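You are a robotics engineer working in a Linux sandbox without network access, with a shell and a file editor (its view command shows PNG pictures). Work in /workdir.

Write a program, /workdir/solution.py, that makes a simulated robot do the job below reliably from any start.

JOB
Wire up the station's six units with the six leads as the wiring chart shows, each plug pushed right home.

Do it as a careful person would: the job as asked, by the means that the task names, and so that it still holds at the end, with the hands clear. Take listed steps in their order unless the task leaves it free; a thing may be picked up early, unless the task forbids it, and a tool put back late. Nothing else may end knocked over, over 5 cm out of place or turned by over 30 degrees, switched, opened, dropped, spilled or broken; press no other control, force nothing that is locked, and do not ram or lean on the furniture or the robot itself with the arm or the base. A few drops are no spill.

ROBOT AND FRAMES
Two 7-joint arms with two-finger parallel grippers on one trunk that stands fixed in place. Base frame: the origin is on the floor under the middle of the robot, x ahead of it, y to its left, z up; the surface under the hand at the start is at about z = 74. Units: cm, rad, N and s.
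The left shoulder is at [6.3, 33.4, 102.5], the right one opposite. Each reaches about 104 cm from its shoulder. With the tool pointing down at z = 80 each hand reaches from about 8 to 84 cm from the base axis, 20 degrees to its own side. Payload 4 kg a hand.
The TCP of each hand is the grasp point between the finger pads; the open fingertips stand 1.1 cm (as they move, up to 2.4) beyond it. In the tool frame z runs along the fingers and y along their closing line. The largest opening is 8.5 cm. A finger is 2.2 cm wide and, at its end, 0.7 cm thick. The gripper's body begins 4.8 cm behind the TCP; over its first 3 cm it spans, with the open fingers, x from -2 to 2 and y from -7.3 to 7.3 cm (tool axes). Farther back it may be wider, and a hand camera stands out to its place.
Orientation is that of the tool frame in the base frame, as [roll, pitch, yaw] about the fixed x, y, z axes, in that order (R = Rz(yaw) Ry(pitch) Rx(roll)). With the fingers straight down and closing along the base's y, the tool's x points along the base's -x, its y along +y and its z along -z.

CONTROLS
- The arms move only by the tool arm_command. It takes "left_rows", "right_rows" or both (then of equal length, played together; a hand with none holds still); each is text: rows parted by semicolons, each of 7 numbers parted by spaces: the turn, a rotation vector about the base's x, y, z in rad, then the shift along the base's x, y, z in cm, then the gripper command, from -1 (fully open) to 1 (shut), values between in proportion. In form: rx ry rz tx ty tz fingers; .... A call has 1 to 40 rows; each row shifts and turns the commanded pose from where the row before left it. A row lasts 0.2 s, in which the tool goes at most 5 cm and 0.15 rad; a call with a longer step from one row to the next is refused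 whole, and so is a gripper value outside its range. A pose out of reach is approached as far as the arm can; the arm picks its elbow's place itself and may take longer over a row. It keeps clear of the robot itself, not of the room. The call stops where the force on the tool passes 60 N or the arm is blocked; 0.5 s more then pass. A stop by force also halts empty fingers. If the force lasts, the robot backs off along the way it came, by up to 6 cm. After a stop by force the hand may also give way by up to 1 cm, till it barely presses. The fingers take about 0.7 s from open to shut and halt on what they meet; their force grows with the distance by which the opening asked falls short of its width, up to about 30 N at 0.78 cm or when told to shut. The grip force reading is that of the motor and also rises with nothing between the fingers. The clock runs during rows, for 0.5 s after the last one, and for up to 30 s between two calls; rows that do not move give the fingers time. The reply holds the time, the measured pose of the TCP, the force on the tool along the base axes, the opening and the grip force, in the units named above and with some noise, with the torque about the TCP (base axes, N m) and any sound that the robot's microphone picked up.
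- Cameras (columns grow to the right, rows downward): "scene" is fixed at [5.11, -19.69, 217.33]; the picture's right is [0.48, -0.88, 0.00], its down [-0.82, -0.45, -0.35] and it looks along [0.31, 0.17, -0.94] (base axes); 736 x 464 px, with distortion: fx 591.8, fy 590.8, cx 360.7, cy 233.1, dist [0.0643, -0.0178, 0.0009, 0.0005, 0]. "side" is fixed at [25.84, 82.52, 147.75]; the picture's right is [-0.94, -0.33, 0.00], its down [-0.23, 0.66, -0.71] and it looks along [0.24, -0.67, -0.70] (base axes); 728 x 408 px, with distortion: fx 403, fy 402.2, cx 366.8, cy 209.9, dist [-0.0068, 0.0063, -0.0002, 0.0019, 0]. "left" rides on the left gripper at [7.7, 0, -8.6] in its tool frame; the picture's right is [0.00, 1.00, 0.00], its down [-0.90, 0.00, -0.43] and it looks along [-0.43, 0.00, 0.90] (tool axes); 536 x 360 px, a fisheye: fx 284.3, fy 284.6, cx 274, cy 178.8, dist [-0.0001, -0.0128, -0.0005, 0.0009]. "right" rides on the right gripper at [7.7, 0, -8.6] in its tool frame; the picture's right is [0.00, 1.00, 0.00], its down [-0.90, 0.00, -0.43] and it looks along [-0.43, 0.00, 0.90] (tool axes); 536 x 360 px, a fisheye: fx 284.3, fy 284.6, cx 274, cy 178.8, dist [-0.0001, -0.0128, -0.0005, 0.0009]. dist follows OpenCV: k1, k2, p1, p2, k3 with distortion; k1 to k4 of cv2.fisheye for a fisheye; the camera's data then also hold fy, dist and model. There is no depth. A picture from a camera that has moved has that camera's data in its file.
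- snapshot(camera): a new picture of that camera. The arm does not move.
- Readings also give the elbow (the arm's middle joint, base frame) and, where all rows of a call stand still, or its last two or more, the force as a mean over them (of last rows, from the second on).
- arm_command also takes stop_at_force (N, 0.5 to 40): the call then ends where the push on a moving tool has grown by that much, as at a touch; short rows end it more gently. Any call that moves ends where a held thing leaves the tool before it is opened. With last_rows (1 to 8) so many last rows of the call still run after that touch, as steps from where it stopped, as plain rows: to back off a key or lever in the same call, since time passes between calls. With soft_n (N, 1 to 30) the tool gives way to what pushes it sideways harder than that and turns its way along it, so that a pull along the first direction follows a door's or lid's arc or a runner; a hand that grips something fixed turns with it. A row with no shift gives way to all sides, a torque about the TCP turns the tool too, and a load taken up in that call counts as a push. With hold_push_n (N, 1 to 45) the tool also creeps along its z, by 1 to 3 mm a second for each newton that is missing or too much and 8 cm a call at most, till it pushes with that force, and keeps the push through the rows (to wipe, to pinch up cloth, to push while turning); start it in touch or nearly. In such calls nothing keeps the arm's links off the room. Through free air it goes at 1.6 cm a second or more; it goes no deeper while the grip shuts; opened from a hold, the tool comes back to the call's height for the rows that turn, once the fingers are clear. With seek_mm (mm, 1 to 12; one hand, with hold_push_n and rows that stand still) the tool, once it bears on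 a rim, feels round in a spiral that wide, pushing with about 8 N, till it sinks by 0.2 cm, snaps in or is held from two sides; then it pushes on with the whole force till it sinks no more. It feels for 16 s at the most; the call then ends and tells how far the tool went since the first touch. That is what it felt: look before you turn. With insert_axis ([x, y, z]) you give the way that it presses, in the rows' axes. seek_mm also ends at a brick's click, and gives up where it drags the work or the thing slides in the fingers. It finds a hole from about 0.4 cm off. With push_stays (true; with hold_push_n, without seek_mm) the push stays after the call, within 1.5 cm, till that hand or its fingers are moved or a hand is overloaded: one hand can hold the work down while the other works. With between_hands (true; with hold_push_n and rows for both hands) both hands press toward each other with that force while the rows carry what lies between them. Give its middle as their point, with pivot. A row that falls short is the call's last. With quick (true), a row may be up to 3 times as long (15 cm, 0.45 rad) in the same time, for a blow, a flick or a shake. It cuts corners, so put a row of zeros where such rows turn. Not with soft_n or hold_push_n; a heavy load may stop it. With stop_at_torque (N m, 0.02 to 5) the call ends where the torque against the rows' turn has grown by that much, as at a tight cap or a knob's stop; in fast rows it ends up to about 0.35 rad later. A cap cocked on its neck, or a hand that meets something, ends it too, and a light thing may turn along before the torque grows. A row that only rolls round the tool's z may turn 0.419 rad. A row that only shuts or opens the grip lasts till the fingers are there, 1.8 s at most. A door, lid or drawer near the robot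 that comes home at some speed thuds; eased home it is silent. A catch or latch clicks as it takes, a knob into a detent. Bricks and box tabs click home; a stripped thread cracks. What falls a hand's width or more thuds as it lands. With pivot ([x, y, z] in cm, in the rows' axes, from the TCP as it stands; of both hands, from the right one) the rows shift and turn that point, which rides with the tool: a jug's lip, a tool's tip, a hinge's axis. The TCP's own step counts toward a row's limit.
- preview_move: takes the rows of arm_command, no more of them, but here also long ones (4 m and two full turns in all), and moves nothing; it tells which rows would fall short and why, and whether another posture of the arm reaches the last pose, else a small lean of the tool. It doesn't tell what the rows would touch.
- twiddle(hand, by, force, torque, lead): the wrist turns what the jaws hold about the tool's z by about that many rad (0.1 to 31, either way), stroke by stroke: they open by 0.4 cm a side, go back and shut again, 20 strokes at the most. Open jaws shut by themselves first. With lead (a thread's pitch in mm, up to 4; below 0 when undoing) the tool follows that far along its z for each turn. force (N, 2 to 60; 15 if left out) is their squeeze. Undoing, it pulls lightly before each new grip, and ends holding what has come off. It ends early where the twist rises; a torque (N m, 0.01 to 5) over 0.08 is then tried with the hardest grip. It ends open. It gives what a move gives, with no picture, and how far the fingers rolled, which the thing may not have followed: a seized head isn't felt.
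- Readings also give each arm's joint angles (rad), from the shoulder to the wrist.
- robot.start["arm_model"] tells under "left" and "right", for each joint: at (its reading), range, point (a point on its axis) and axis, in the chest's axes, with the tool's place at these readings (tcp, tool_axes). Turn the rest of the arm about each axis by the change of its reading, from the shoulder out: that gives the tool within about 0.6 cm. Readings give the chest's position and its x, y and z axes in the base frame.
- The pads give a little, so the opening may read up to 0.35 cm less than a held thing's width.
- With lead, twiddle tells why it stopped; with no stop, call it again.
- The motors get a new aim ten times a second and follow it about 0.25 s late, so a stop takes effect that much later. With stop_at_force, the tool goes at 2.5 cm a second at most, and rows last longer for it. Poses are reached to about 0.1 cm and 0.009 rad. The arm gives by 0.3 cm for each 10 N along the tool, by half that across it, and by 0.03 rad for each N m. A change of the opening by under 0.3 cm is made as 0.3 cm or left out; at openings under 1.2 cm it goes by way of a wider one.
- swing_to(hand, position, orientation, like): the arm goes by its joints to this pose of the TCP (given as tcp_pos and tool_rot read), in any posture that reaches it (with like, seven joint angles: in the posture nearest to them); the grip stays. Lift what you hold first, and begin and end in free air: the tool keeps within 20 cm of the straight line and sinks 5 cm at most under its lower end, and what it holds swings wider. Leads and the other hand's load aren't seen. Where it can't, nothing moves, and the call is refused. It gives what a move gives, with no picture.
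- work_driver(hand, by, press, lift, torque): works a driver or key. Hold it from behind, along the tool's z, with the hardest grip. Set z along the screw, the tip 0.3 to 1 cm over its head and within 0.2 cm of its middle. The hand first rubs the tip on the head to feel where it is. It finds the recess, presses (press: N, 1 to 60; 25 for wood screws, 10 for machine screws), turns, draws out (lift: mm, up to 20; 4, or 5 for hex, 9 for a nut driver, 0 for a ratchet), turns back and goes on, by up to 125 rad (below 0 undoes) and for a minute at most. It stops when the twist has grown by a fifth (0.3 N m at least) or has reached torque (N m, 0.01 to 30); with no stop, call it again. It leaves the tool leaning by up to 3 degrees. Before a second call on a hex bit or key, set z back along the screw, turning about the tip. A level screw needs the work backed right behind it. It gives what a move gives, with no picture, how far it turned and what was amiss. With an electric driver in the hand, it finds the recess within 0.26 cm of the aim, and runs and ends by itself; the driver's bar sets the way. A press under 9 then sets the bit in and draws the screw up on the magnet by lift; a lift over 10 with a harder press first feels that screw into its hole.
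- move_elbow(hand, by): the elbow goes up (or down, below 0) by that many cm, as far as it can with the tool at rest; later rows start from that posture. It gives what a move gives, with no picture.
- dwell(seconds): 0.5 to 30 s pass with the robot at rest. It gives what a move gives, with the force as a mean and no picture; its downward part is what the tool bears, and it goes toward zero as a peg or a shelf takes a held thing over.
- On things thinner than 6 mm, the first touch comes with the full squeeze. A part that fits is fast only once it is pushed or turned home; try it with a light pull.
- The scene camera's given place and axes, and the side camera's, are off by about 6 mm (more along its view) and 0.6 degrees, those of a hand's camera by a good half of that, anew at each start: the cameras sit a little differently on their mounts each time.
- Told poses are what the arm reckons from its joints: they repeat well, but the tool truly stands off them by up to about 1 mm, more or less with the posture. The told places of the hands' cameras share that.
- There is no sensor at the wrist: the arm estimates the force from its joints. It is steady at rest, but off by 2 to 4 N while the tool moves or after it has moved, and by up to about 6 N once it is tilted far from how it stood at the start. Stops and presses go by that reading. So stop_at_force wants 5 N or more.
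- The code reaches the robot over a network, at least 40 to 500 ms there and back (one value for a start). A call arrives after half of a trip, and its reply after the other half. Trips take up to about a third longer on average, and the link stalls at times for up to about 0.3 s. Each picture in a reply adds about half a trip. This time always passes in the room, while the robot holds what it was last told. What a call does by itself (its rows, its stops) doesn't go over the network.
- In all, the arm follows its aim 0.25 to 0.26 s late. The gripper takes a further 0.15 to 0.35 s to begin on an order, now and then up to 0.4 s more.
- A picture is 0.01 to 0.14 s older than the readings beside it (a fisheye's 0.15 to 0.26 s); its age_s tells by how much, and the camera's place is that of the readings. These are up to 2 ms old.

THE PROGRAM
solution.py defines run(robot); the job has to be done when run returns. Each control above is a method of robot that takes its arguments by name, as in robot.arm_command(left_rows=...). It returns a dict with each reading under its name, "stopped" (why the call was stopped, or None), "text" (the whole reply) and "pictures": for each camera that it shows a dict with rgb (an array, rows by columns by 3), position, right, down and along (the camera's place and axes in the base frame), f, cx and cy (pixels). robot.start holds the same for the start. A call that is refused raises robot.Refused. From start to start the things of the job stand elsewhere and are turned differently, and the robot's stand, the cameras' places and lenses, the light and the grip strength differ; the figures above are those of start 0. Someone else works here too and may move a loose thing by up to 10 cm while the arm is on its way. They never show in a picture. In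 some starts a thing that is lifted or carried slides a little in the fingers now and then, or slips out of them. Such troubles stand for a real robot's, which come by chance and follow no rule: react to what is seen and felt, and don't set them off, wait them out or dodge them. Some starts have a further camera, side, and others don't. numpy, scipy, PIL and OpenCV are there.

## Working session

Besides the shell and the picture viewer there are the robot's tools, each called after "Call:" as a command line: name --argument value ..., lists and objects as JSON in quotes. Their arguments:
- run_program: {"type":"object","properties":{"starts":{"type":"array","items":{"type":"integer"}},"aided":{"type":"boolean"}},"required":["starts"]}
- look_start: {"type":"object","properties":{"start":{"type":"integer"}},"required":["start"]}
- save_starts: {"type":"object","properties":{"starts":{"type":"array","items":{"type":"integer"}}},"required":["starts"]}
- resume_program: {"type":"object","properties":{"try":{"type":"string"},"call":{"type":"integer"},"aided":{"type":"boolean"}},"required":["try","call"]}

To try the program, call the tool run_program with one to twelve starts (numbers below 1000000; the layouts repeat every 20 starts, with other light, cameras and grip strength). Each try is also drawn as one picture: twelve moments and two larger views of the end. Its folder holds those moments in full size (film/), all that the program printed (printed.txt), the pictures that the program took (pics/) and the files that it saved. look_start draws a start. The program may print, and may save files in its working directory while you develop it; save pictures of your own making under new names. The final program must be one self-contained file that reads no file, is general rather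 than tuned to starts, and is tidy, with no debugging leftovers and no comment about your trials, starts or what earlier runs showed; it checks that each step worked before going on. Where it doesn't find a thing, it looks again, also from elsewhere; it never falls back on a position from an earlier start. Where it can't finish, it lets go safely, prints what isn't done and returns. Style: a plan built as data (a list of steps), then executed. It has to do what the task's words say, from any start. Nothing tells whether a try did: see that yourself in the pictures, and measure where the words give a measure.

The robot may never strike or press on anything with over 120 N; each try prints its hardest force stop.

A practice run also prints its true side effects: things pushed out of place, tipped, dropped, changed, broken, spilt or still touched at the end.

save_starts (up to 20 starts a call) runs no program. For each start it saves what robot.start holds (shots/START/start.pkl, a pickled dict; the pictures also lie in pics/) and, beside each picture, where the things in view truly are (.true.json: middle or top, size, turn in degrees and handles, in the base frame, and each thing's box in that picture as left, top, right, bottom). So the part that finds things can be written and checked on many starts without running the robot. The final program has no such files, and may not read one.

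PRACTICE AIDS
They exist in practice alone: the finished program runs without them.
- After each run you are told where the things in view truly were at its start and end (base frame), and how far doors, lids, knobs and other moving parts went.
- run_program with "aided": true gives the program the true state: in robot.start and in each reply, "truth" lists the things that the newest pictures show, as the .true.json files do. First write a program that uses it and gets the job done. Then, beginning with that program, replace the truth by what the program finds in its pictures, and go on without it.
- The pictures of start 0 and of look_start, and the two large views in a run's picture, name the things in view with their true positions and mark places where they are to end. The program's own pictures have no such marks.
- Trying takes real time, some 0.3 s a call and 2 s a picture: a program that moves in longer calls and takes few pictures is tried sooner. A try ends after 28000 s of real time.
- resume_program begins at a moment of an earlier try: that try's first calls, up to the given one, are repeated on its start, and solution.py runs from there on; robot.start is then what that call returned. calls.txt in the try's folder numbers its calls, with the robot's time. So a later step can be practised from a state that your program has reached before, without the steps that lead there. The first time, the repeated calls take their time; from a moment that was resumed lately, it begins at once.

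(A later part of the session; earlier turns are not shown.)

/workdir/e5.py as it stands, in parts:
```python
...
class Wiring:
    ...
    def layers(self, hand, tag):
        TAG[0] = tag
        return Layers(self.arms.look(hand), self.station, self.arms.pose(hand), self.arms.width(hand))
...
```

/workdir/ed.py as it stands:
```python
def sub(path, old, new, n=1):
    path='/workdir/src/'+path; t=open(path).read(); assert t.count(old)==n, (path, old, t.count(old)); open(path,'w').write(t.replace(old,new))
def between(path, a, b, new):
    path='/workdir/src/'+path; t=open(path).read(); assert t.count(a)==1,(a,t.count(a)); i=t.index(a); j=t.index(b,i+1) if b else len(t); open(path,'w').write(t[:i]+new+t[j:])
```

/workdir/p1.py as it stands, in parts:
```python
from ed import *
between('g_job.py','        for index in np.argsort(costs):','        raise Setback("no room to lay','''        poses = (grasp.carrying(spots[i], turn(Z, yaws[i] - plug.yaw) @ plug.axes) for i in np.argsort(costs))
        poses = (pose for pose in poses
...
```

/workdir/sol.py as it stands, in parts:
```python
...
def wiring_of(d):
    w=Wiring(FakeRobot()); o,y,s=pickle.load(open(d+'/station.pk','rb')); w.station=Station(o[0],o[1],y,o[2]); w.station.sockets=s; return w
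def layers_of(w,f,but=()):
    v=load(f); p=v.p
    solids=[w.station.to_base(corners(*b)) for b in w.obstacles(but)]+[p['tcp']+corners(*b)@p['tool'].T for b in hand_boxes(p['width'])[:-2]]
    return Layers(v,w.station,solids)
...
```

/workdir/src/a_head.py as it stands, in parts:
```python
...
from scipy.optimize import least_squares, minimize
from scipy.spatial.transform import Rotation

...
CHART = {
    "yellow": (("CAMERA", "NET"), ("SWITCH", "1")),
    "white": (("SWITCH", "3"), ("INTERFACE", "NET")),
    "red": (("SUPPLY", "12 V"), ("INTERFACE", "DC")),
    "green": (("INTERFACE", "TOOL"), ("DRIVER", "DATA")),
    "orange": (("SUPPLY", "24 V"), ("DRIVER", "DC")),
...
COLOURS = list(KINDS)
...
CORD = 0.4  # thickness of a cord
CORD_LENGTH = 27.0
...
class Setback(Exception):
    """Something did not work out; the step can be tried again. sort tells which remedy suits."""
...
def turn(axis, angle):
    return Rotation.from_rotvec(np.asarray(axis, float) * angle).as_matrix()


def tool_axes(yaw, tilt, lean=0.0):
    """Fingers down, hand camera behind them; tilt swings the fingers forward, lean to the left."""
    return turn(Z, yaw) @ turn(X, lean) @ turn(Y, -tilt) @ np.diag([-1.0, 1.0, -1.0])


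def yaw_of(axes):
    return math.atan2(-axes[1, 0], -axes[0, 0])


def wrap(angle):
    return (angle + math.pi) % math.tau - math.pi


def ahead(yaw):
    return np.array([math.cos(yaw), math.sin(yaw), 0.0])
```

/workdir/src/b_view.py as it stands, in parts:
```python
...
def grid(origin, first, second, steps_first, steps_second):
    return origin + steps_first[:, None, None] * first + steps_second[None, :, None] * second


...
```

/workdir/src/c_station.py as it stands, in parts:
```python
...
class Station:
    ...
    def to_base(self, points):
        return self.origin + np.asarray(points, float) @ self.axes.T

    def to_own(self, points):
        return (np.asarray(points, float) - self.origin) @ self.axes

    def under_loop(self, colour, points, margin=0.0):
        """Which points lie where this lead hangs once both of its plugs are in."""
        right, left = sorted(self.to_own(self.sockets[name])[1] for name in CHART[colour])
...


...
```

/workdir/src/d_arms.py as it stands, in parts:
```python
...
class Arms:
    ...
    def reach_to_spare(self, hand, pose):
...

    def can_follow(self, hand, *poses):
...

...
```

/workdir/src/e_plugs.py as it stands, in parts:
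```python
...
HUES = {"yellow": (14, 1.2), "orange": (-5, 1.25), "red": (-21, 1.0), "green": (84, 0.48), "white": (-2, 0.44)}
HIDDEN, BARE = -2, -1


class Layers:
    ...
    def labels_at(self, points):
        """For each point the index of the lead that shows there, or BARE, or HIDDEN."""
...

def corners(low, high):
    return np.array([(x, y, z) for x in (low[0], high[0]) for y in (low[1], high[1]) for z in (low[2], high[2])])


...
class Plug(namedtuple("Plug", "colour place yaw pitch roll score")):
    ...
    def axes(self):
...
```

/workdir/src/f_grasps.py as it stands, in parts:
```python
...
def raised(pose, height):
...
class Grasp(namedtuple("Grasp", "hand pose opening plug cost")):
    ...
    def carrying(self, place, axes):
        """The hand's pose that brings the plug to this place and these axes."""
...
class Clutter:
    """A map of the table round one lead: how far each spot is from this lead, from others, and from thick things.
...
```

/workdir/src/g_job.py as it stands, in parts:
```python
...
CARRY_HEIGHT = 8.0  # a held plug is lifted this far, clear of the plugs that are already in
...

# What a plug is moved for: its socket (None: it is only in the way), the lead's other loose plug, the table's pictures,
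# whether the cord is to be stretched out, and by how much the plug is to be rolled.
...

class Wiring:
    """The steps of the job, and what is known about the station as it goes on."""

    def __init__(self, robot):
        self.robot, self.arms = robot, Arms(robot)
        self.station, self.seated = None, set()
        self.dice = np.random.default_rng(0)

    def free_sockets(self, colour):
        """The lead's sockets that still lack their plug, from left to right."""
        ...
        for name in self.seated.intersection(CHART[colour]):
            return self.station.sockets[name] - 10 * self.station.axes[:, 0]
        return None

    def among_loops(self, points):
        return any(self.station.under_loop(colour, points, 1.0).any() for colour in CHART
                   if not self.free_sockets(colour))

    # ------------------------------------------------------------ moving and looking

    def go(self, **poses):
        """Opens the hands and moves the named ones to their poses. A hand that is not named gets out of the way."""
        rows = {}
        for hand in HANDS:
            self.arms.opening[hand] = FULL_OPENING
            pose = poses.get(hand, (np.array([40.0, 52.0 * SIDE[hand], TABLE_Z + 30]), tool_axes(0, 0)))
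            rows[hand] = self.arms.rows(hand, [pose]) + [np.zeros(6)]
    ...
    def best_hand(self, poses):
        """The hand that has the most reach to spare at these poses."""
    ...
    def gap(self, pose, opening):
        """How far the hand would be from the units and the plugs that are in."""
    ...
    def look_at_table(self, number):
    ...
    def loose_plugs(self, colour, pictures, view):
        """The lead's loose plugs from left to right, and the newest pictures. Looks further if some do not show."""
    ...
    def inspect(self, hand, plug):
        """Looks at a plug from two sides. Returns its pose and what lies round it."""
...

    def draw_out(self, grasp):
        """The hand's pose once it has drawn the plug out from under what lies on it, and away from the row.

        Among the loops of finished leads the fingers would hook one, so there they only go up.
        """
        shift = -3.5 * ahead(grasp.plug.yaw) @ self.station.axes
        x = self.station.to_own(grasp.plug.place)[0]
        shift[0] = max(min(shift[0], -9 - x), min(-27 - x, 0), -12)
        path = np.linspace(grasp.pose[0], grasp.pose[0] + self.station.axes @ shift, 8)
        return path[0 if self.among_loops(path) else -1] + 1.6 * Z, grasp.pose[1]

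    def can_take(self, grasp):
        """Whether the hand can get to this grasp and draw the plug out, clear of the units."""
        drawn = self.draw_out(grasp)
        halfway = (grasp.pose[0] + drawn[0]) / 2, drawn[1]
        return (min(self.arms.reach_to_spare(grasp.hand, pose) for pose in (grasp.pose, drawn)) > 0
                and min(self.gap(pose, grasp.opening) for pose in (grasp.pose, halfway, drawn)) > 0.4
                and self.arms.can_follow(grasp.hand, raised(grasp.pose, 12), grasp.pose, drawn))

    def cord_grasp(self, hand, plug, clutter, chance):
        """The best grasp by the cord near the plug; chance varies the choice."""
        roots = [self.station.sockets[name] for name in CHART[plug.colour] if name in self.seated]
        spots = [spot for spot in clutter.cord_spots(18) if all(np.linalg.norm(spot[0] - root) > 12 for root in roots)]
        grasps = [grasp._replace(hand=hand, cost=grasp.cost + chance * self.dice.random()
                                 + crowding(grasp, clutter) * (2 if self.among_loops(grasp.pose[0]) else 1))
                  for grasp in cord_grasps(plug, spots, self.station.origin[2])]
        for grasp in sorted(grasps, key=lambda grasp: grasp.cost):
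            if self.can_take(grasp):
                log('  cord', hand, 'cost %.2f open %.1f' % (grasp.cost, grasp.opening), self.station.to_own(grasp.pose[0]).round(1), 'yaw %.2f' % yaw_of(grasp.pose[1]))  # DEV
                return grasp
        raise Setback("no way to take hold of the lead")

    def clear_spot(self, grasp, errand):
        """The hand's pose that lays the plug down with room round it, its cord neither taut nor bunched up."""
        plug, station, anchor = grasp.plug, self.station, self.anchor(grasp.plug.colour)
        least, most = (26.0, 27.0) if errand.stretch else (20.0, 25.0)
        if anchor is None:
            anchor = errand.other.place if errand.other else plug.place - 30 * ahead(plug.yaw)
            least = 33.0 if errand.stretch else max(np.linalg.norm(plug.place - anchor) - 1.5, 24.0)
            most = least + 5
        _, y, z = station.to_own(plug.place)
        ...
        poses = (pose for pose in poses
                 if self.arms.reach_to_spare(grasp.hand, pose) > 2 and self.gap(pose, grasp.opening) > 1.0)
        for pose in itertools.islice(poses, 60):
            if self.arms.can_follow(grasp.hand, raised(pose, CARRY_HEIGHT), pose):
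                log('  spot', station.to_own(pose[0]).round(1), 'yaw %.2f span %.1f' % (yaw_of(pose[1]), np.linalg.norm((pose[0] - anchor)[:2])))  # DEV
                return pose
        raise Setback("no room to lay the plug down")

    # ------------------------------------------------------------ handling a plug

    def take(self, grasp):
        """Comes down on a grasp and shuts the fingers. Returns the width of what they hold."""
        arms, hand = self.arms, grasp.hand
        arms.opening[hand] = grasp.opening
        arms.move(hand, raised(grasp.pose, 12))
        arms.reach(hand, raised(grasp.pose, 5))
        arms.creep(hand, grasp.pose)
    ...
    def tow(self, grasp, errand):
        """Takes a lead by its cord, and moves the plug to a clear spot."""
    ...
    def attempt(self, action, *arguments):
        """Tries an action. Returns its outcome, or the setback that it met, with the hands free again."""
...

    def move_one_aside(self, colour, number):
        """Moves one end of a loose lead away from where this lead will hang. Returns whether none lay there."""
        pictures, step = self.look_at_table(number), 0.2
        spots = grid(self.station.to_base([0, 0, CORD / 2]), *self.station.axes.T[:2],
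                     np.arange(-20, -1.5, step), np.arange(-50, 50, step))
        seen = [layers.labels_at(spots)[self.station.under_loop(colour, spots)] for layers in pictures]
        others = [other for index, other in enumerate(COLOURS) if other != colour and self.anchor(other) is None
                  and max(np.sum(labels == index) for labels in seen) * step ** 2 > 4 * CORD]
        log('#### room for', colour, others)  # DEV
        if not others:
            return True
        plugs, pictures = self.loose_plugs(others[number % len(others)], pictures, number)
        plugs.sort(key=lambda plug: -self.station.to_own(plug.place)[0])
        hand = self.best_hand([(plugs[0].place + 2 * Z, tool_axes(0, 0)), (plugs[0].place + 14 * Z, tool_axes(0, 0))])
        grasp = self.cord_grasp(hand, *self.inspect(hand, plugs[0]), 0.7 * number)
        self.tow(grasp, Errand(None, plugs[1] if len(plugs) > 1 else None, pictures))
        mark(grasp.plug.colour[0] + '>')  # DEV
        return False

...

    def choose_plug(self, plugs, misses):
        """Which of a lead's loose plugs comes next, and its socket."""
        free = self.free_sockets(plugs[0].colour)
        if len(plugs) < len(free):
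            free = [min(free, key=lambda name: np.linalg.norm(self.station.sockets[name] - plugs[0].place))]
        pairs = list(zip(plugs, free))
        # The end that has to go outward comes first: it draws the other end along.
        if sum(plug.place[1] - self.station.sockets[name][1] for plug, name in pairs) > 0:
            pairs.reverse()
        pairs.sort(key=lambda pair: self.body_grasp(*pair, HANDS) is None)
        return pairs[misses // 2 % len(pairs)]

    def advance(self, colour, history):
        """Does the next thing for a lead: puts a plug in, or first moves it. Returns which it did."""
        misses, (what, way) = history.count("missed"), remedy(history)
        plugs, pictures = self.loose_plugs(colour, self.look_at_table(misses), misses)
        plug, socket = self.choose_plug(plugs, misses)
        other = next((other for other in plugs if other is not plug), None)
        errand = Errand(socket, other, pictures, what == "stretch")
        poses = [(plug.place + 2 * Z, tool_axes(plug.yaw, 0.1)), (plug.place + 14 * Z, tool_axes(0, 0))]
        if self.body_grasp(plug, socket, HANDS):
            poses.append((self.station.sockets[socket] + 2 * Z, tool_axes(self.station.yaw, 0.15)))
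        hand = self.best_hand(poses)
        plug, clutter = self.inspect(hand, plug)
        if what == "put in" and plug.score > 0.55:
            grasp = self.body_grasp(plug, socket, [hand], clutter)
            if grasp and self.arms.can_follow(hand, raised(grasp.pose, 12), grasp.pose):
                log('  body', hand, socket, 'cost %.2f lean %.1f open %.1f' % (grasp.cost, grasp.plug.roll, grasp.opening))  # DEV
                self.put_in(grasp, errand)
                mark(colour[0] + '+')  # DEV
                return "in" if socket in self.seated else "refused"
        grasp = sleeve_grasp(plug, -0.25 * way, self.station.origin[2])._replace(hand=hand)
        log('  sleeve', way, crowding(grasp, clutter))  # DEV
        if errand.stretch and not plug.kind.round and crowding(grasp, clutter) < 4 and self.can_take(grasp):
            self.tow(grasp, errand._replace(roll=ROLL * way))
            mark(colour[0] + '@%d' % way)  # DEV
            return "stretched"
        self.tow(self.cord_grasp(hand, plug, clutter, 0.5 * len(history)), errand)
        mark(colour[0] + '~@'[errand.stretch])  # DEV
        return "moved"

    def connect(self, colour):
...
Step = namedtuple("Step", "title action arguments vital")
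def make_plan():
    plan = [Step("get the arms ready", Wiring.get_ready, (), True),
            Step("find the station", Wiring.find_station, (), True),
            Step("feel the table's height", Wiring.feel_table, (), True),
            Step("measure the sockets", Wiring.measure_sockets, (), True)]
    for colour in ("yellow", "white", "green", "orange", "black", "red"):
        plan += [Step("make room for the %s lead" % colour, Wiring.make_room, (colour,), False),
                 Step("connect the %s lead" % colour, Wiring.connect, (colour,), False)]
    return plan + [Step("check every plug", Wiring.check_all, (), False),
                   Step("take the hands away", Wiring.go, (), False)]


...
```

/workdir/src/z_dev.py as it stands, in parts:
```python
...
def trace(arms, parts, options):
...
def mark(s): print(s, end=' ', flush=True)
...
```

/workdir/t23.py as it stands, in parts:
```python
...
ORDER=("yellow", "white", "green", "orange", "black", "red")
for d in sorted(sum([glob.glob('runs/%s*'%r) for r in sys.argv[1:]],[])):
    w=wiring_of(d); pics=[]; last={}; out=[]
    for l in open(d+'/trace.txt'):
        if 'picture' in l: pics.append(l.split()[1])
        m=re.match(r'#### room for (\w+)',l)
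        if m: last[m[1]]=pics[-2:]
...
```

View /workdir/v.png

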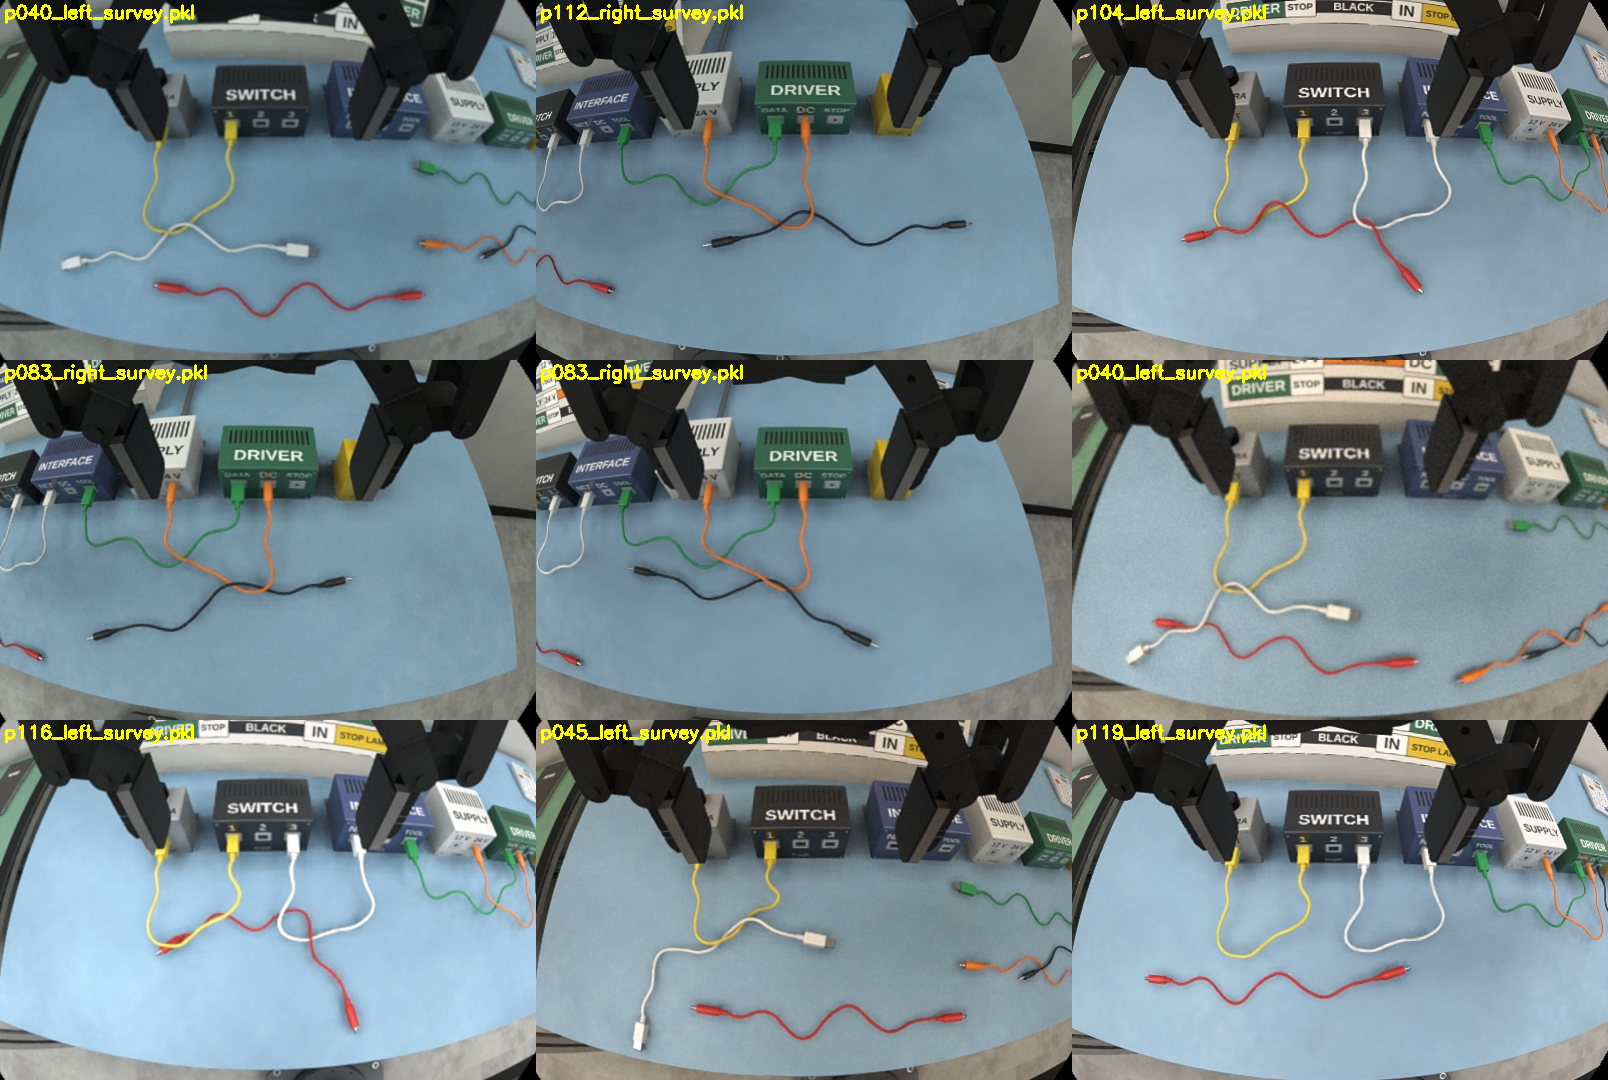

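```bash
cd /workdir && python3 - <<'EOF'
from ed import *
between('g_job.py','# What a plug is moved for','class Wiring:','''# What a plug is moved for. socket: None if it is only in the way; other: the lead's other loose plug; pictures: of the
# table; stretch: whether the cord is to be stretched out; roll: the angle to roll the plug by; snag: a point that the
# whole lead is to be drawn past.
Errand = namedtuple("Errand", "socket other pictures stretch roll snag", defaults=(False, 0.0, None))


def remedy(history):
    """What to do with a plug after these outcomes of the tries so far, and which way to roll it.

    A bunched-up cord twists and tips its plug over; stretched out, it mostly turns the plug back. If not, the plug
    is rolled, either way in turn: the cord's twist may undo one of them.
    """
    if history[-1:] == ["tipped"]:
        return "stretch", (-1, 0, 1)[history.count("tipped") % 3]
    if history[-2:] == ["refused", "refused"]:
        return "stretch", 0
    return "tow" if history[-2:] == ["missed", "missed"] else "put in", 0


''')
between('g_job.py','    def among_loops(','    # ------------------------------------------------------------ moving and looking','''    def finished(self):
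        return [colour for colour in CHART if not self.free_sockets(colour)]

    def among_loops(self, points):
        return any(self.station.under_loop(colour, points, 1.0).any() for colour in self.finished())

''')
between('g_job.py','    def draw_out(','    def cord_grasp(','''    def draw_out(self, grasp):
        """The hand's pose once it has drawn the plug out from under what lies on it, and away from the row.

        The fingers only go up where they would come too near the units, or hook the loop of a finished lead.
        """
        shift = -3.5 * ahead(grasp.plug.yaw) @ self.station.axes
        x = self.station.to_own(grasp.plug.place)[0]
        shift[0] = max(min(shift[0], -9 - x), min(-27 - x, 0), -12)
        path = np.linspace(grasp.pose[0], grasp.pose[0] + self.station.axes @ shift, 7)
        tight = min(self.gap((place, grasp.pose[1]), grasp.opening) for place in path[3::3]) < 0.4
        return path[0 if tight or self.among_loops(path) else -1] + 1.6 * Z, grasp.pose[1]

    def can_take(self, grasp):
        """Whether the hand can get to this grasp, clear of the units, and draw the plug out."""
        if self.gap(grasp.pose, grasp.opening) < 0.4:
            return False
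        drawn = self.draw_out(grasp)
        return (min(self.arms.reach_to_spare(grasp.hand, pose) for pose in (grasp.pose, drawn)) > 0
                and self.arms.can_follow(grasp.hand, raised(grasp.pose, 12), grasp.pose, drawn))

''')
between('g_job.py','    def clear_spot(','    # ------------------------------------------------------------ handling a plug','''    def leash(self, plug, errand):
        """The point that a plug's cord runs to, and the least and the most distance at which to lay the plug down."""
        anchor = self.anchor(plug.colour)
        if errand.snag is not None:
            return errand.snag, CORD_LENGTH + 10, CORD_LENGTH + 15
        if anchor is not None:
            return (anchor, CORD_LENGTH - 1, CORD_LENGTH) if errand.stretch else (anchor, 20.0, 25.0)
        anchor = errand.other.place if errand.other else plug.place - 30 * ahead(plug.yaw)
        least = CORD_LENGTH + 6 if errand.stretch else max(np.linalg.norm(plug.place - anchor) - 1.5, 24.0)
        return anchor, least, least + 5

    def spots_for(self, grasp, errand):
        """Spots to lay the plug down at, its heading at each, and what each costs.

        The plug is to have room round it, and its cord is to be neither taut nor bunched up.
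        """
        plug, station = grasp.plug, self.station
        anchor, least, most = self.leash(plug, errand)
        _, y, z = station.to_own(plug.place)
        spots = grid(station.to_base([0, 0, z]), *station.axes.T[:2], np.arange(-25.0, -8.5),
                     np.arange(max(y - 30, -56), min(y + 30, 56))).reshape(-1, 3)
        away, held = (spots - anchor)[:, :2], yaw_of(grasp.pose[1])
        bearing = math.atan2(*(plug.place - anchor)[1::-1])
        twists = wrap(np.arctan2(away[:, 1], away[:, 0]) - bearing) + errand.stretch * wrap(bearing - plug.yaw)
        yaws = plug.yaw + np.clip(twists, -2.4 - held, 2.4 - held)
        lines = spots + np.arange(-4.0, 3.5)[:, None, None] * np.stack([np.cos(yaws), np.sin(yaws), 0 * yaws], 1)
        room = np.minimum(Clutter(errand.pictures, station, plug, stereo=False).room("foreign", lines), 3.5)
        span = np.linalg.norm(away, axis=1)
        costs = (0.03 * np.linalg.norm(spots - plug.place, axis=1) + 0.3 * np.maximum(least - span, 0)
                 + 0.6 * np.maximum(span - most, 0) + 1.5 * np.maximum(abs(wrap(yaws)) - 2.0, 0)
                 - room.min(0) - 0.3 * room.mean(0) + 0.3 * self.dice.random(len(spots)))
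        if errand.stretch:
            costs += 2.0 * (abs(plug.yaw + twists - yaws) + abs(span - np.clip(span, least, most)))
        elif errand.socket:
            costs += 0.06 * np.maximum(np.linalg.norm(spots - station.sockets[errand.socket], axis=1) - 15, 0)
        else:
            costs += 1.5 * np.maximum(station.to_own(spots)[:, 0] + 20, 0)
        return spots, yaws, costs

    def clear_spot(self, grasp, errand):
        """The hand's pose that lays the plug down at the best spot within its reach, if need be turned aside."""
        plug, swerves, refused = grasp.plug, np.array([0.0, 0.6, -0.6, 1.2, -1.2]), []
        spots, yaws, costs = self.spots_for(grasp, errand)
        for choice in np.argsort(costs[:, None] + 5 * abs(swerves), axis=None):
            spot, swerve = spots[choice // len(swerves)], swerves[choice % len(swerves)]
            if any(swerve == angle and np.linalg.norm(spot - place) < 3 for place, angle in refused):
                continue
            heading = turn(Z, yaws[choice // len(swerves)] + swerve - plug.yaw)
            pose = grasp.carrying(spot + 0.5 * abs(errand.roll) * Z, heading @ plug.axes @ turn(X, errand.roll))
            if self.arms.reach_to_spare(grasp.hand, pose) > 2 and self.gap(pose, grasp.opening) > 1.0:
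                if self.arms.can_follow(grasp.hand, raised(pose, CARRY_HEIGHT), pose):
                    log('  spot', self.station.to_own(pose[0]).round(1), 'yaw %.2f span %.1f swerve %.1f refused %d' % (yaw_of(pose[1]), np.linalg.norm((spot - self.leash(plug, errand)[0])[:2]), swerve, len(refused)))  # DEV
                    return pose
                refused.append((spot, swerve))
        raise Setback("no room to lay the plug down")

''')
between('g_job.py','    def move_one_aside(','    def choose_plug(','''    def persist(self, action, colour, times):
        """Repeats an action until it finds nothing left to do. It is told how many setbacks it has met."""
        setbacks = 0
        for _ in range(times):
            outcome = self.attempt(action, colour, setbacks)
            if outcome is True:
                return
            setbacks += isinstance(outcome, Setback)

    def snags(self, plugs, pictures):
        """The points where a loose lead lies on or under the loop of a finished one."""
        snags = np.zeros((0, 3))
        for loop in self.finished():
            lying = leads_within(pictures, self.station, loop)
            own = lying[plugs[0].colour]
            own = own[cdist(own, [plug.place for plug in plugs]).max(1) < CORD_LENGTH + 4]
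            touching = own[cdist(own, lying[loop]).min(1, initial=9.0) < 0.7]
            log('    snag', loop, '%.1f %.1f' % (length_of(own), length_of(touching)))  # DEV
            if length_of(own) > 4 and length_of(touching) > 0.6:
                snags = np.concatenate([snags, touching])
        return snags

    def draw_from_loops(self, colour, number):
        """Pulls a loose lead by one end out of the loops that it may be threaded through. Returns if it lay free."""
        plugs, pictures = self.loose_plugs(colour, self.look_at_table(number), number)
        snags = self.snags(plugs, pictures)
        if not len(snags):
            return True
        middle = np.mean([self.station.sockets[name] for name in CHART[colour]], 0)
        plugs.sort(key=lambda plug: np.linalg.norm(plug.place - middle)
                   - 10 * min(cdist(snags, [plug.place]).min(), 6))
        plug = plugs[number // 2 % len(plugs)]
        snag = snags[cdist(snags, [plug.place]).argmin()]
        y = self.station.to_own(snag)[1] + math.copysign(CORD_LENGTH + 5, plug.place[1] - snag[1])
        hand = self.best_hand([(place + height * Z, tool_axes(0, 0)) for height in (2, 12)
                               for place in (plug.place, self.station.to_base([-22, y, 0]))])
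        self.tow(self.cord_grasp(hand, *self.inspect(hand, plug), 0.7 * number),
                 Errand(None, None, pictures, snag=snag))
        mark(colour[0] + '<')  # DEV
        return False

    def move_one_aside(self, colour, number):
        """Moves one end of a loose lead away from where this lead will hang. Returns whether none lay there."""
        pictures = self.look_at_table(number)
        others = [other for other, points in leads_within(pictures, self.station, colour).items()
                  if other != colour and self.anchor(other) is None and length_of(points) > 4]
        log('#### room for', colour, others)  # DEV
        if not others:
            return True
        plugs, pictures = self.loose_plugs(others[number % len(others)], pictures, number)
        plugs.sort(key=lambda plug: -self.station.to_own(plug.place)[0])
        hand = self.best_hand([(plugs[0].place + 2 * Z, tool_axes(0, 0)), (plugs[0].place + 14 * Z, tool_axes(0, 0))])
        grasp = self.cord_grasp(hand, *self.inspect(hand, plugs[0]), 0.7 * number)
        self.tow(grasp, Errand(None, plugs[1] if len(plugs) > 1 else None, pictures))
        mark(grasp.plug.colour[0] + '>')  # DEV
        return False

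    def untangle(self, colour):
        """Frees this lead from the finished ones, so that it does not tug at them when it is lifted."""
        if self.finished():
            self.persist(self.draw_from_loops, colour, 4)

    def make_room(self, colour):
        """Clears the table where this lead will hang, so that no other lead is caught under it."""
        self.persist(self.move_one_aside, colour, 6)

''')
sub('g_job.py','''        plan += [Step("make room for''','''        plan += [Step("untangle the %s lead" % colour, Wiring.untangle, (colour,), False),
                 Step("make room for''')
sub('g_job.py','''            return "stretched"
''','''            return "moved"
''')
sub('a_head.py','from scipy.spatial.transform','from scipy.spatial.distance import cdist\nfrom scipy.spatial.transform')
sub('e_plugs.py','def corners(','''def leads_within(pictures, station, colour):
    """For each lead, the points of the table that it covers where the lead of this colour hangs."""
    spots = grid(station.to_base([0, 0, CORD / 2]), *station.axes.T[:2],
                 np.arange(-20, -1.5, CELL), np.arange(-50, 50, CELL))
    spots = spots[station.under_loop(colour, spots)]
    seen = [layers.labels_at(spots) for layers in pictures]
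    return {other: max((spots[labels == index] for labels in seen), key=len) for index, other in enumerate(COLOURS)}


def length_of(points):
    """How much cord it takes to cover these points of the table."""
    return len(points) * CELL ** 2 / CORD


def corners(''')
sub('e_plugs.py','HIDDEN, BARE = -2, -1\n','HIDDEN, BARE = -2, -1\nCELL = 0.2  # the spacing of points at which the table is looked at\n')
EOF
grep -n "def advance" -A34 src/g_job.py | tail -12
cat > t24.py <<'EOF'
exec(open('sol.py').read())
import sys,re
ORDER=("yellow", "white", "green", "orange", "black", "red")
log=lambda *a:None
for d in sorted(sum([glob.glob('runs/%s*'%r) for r in sys.argv[1:]],[])):
    w=wiring_of(d); pics=[]; first={}; out=[]
    for l in open(d+'/trace.txt'):
        if 'picture' in l: pics.append(l.split()[1])
        m=re.match(r'#### room for (\w+)',l)
        if m: first.setdefault(m[1],pics[-2:])
    for c in ORDER[1:]:
        w.seated={n for k in ORDER[:ORDER.index(c)] for n in CHART[k]}
        Ls=[layers_of(w,d+'/'+f) for f in first[c]]
        w.look_at_table=lambda n: Ls
        try: plugs,_=w.loose_plugs(c,Ls,0)
        except Setback: out.append(c+'?'); continue
        s=w.snags(plugs,Ls)
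        if len(s): out.append('%s %.1f (p%s)'%(c,length_of(s),first[c][0][1:4]))
    print(d[5:],' '.join(out),flush=True)
EOF
(python3 t24.py 024 010_start2 > o1.txt &  python3 t24.py 025 010_start3 > o2.txt; wait); cat o1.txt o2.txt | awk 'NF>1'
```

```text
602-            mark(colour[0] + '@%d' % way)  # DEV
603-            return "moved"
604-        self.tow(self.cord_grasp(hand, plug, clutter, 0.5 * len(history)), errand)
605-        mark(colour[0] + '~@'[errand.stretch])  # DEV
606-        return "moved"
607-
608-    def connect(self, colour):
609-        """Puts both plugs of a lead in."""
610-        history, trouble = [], Setback("the plugs cannot be brought to their sockets")
611-        for _ in range(TRIES):
612-            if not self.free_sockets(colour):
613-                returnTraceback (most recent call last):
Traceback (most recent call last):
  File "/workdir/t24.py", line 17, in <module>
    s=w.snags(plugs,Ls)
  File "/workdir/src/g_job.py", line 514, in snags
    lying = leads_within(pictures, self.station, loop)
  File "/workdir/src/e_plugs.py", line 61, in leads_within
    return {other: max((spots[labels == index] for labels in seen), key=len) for index, other in enumerate(COLOURS)}
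                   ~~~^^^^^^^^^^^^^^^^^^^^^^^^^^^^^^^^^^^^^^^^^^^^^^^^^^^^^^
  File "/workdir/src/e_plugs.py", line 61, in <genexpr>
    return {other: max((spots[labels == index] for labels in seen), key=len) for index, other in enumerate(COLOURS)}
                        ~~~~~^^^^^^^^^^^^^^^^^
IndexError: boolean index did not match indexed array along axis 1; size of axis is 3 but size of corresponding boolean axis is 6000
  File "/workdir/t24.py", line 17, in <module>
    s=w.snags(plugs,Ls)
  File "/workdir/src/g_job.py", line 514, in snags
    lying = leads_within(pictures, self.station, loop)
  File "/workdir/src/e_plugs.py", line 61, in leads_within
    return {other: max((spots[labels == index] for labels in seen), key=len) for index, other in enumerate(COLOURS)}
                   ~~~^^^^^^^^^^^^^^^^^^^^^^^^^^^^^^^^^^^^^^^^^^^^^^^^^^^^^^
  File "/workdir/src/e_plugs.py", line 61, in <genexpr>
    return {other: max((spots[labels == index] for labels in seen), key=len) for index, other in enumerate(COLOURS)}
                        ~~~~~^^^^^^^^^^^^^^^^^
IndexError: boolean index did not match indexed array along axis 1; size of axis is 3 but size of corresponding boolean axis is 6000
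```

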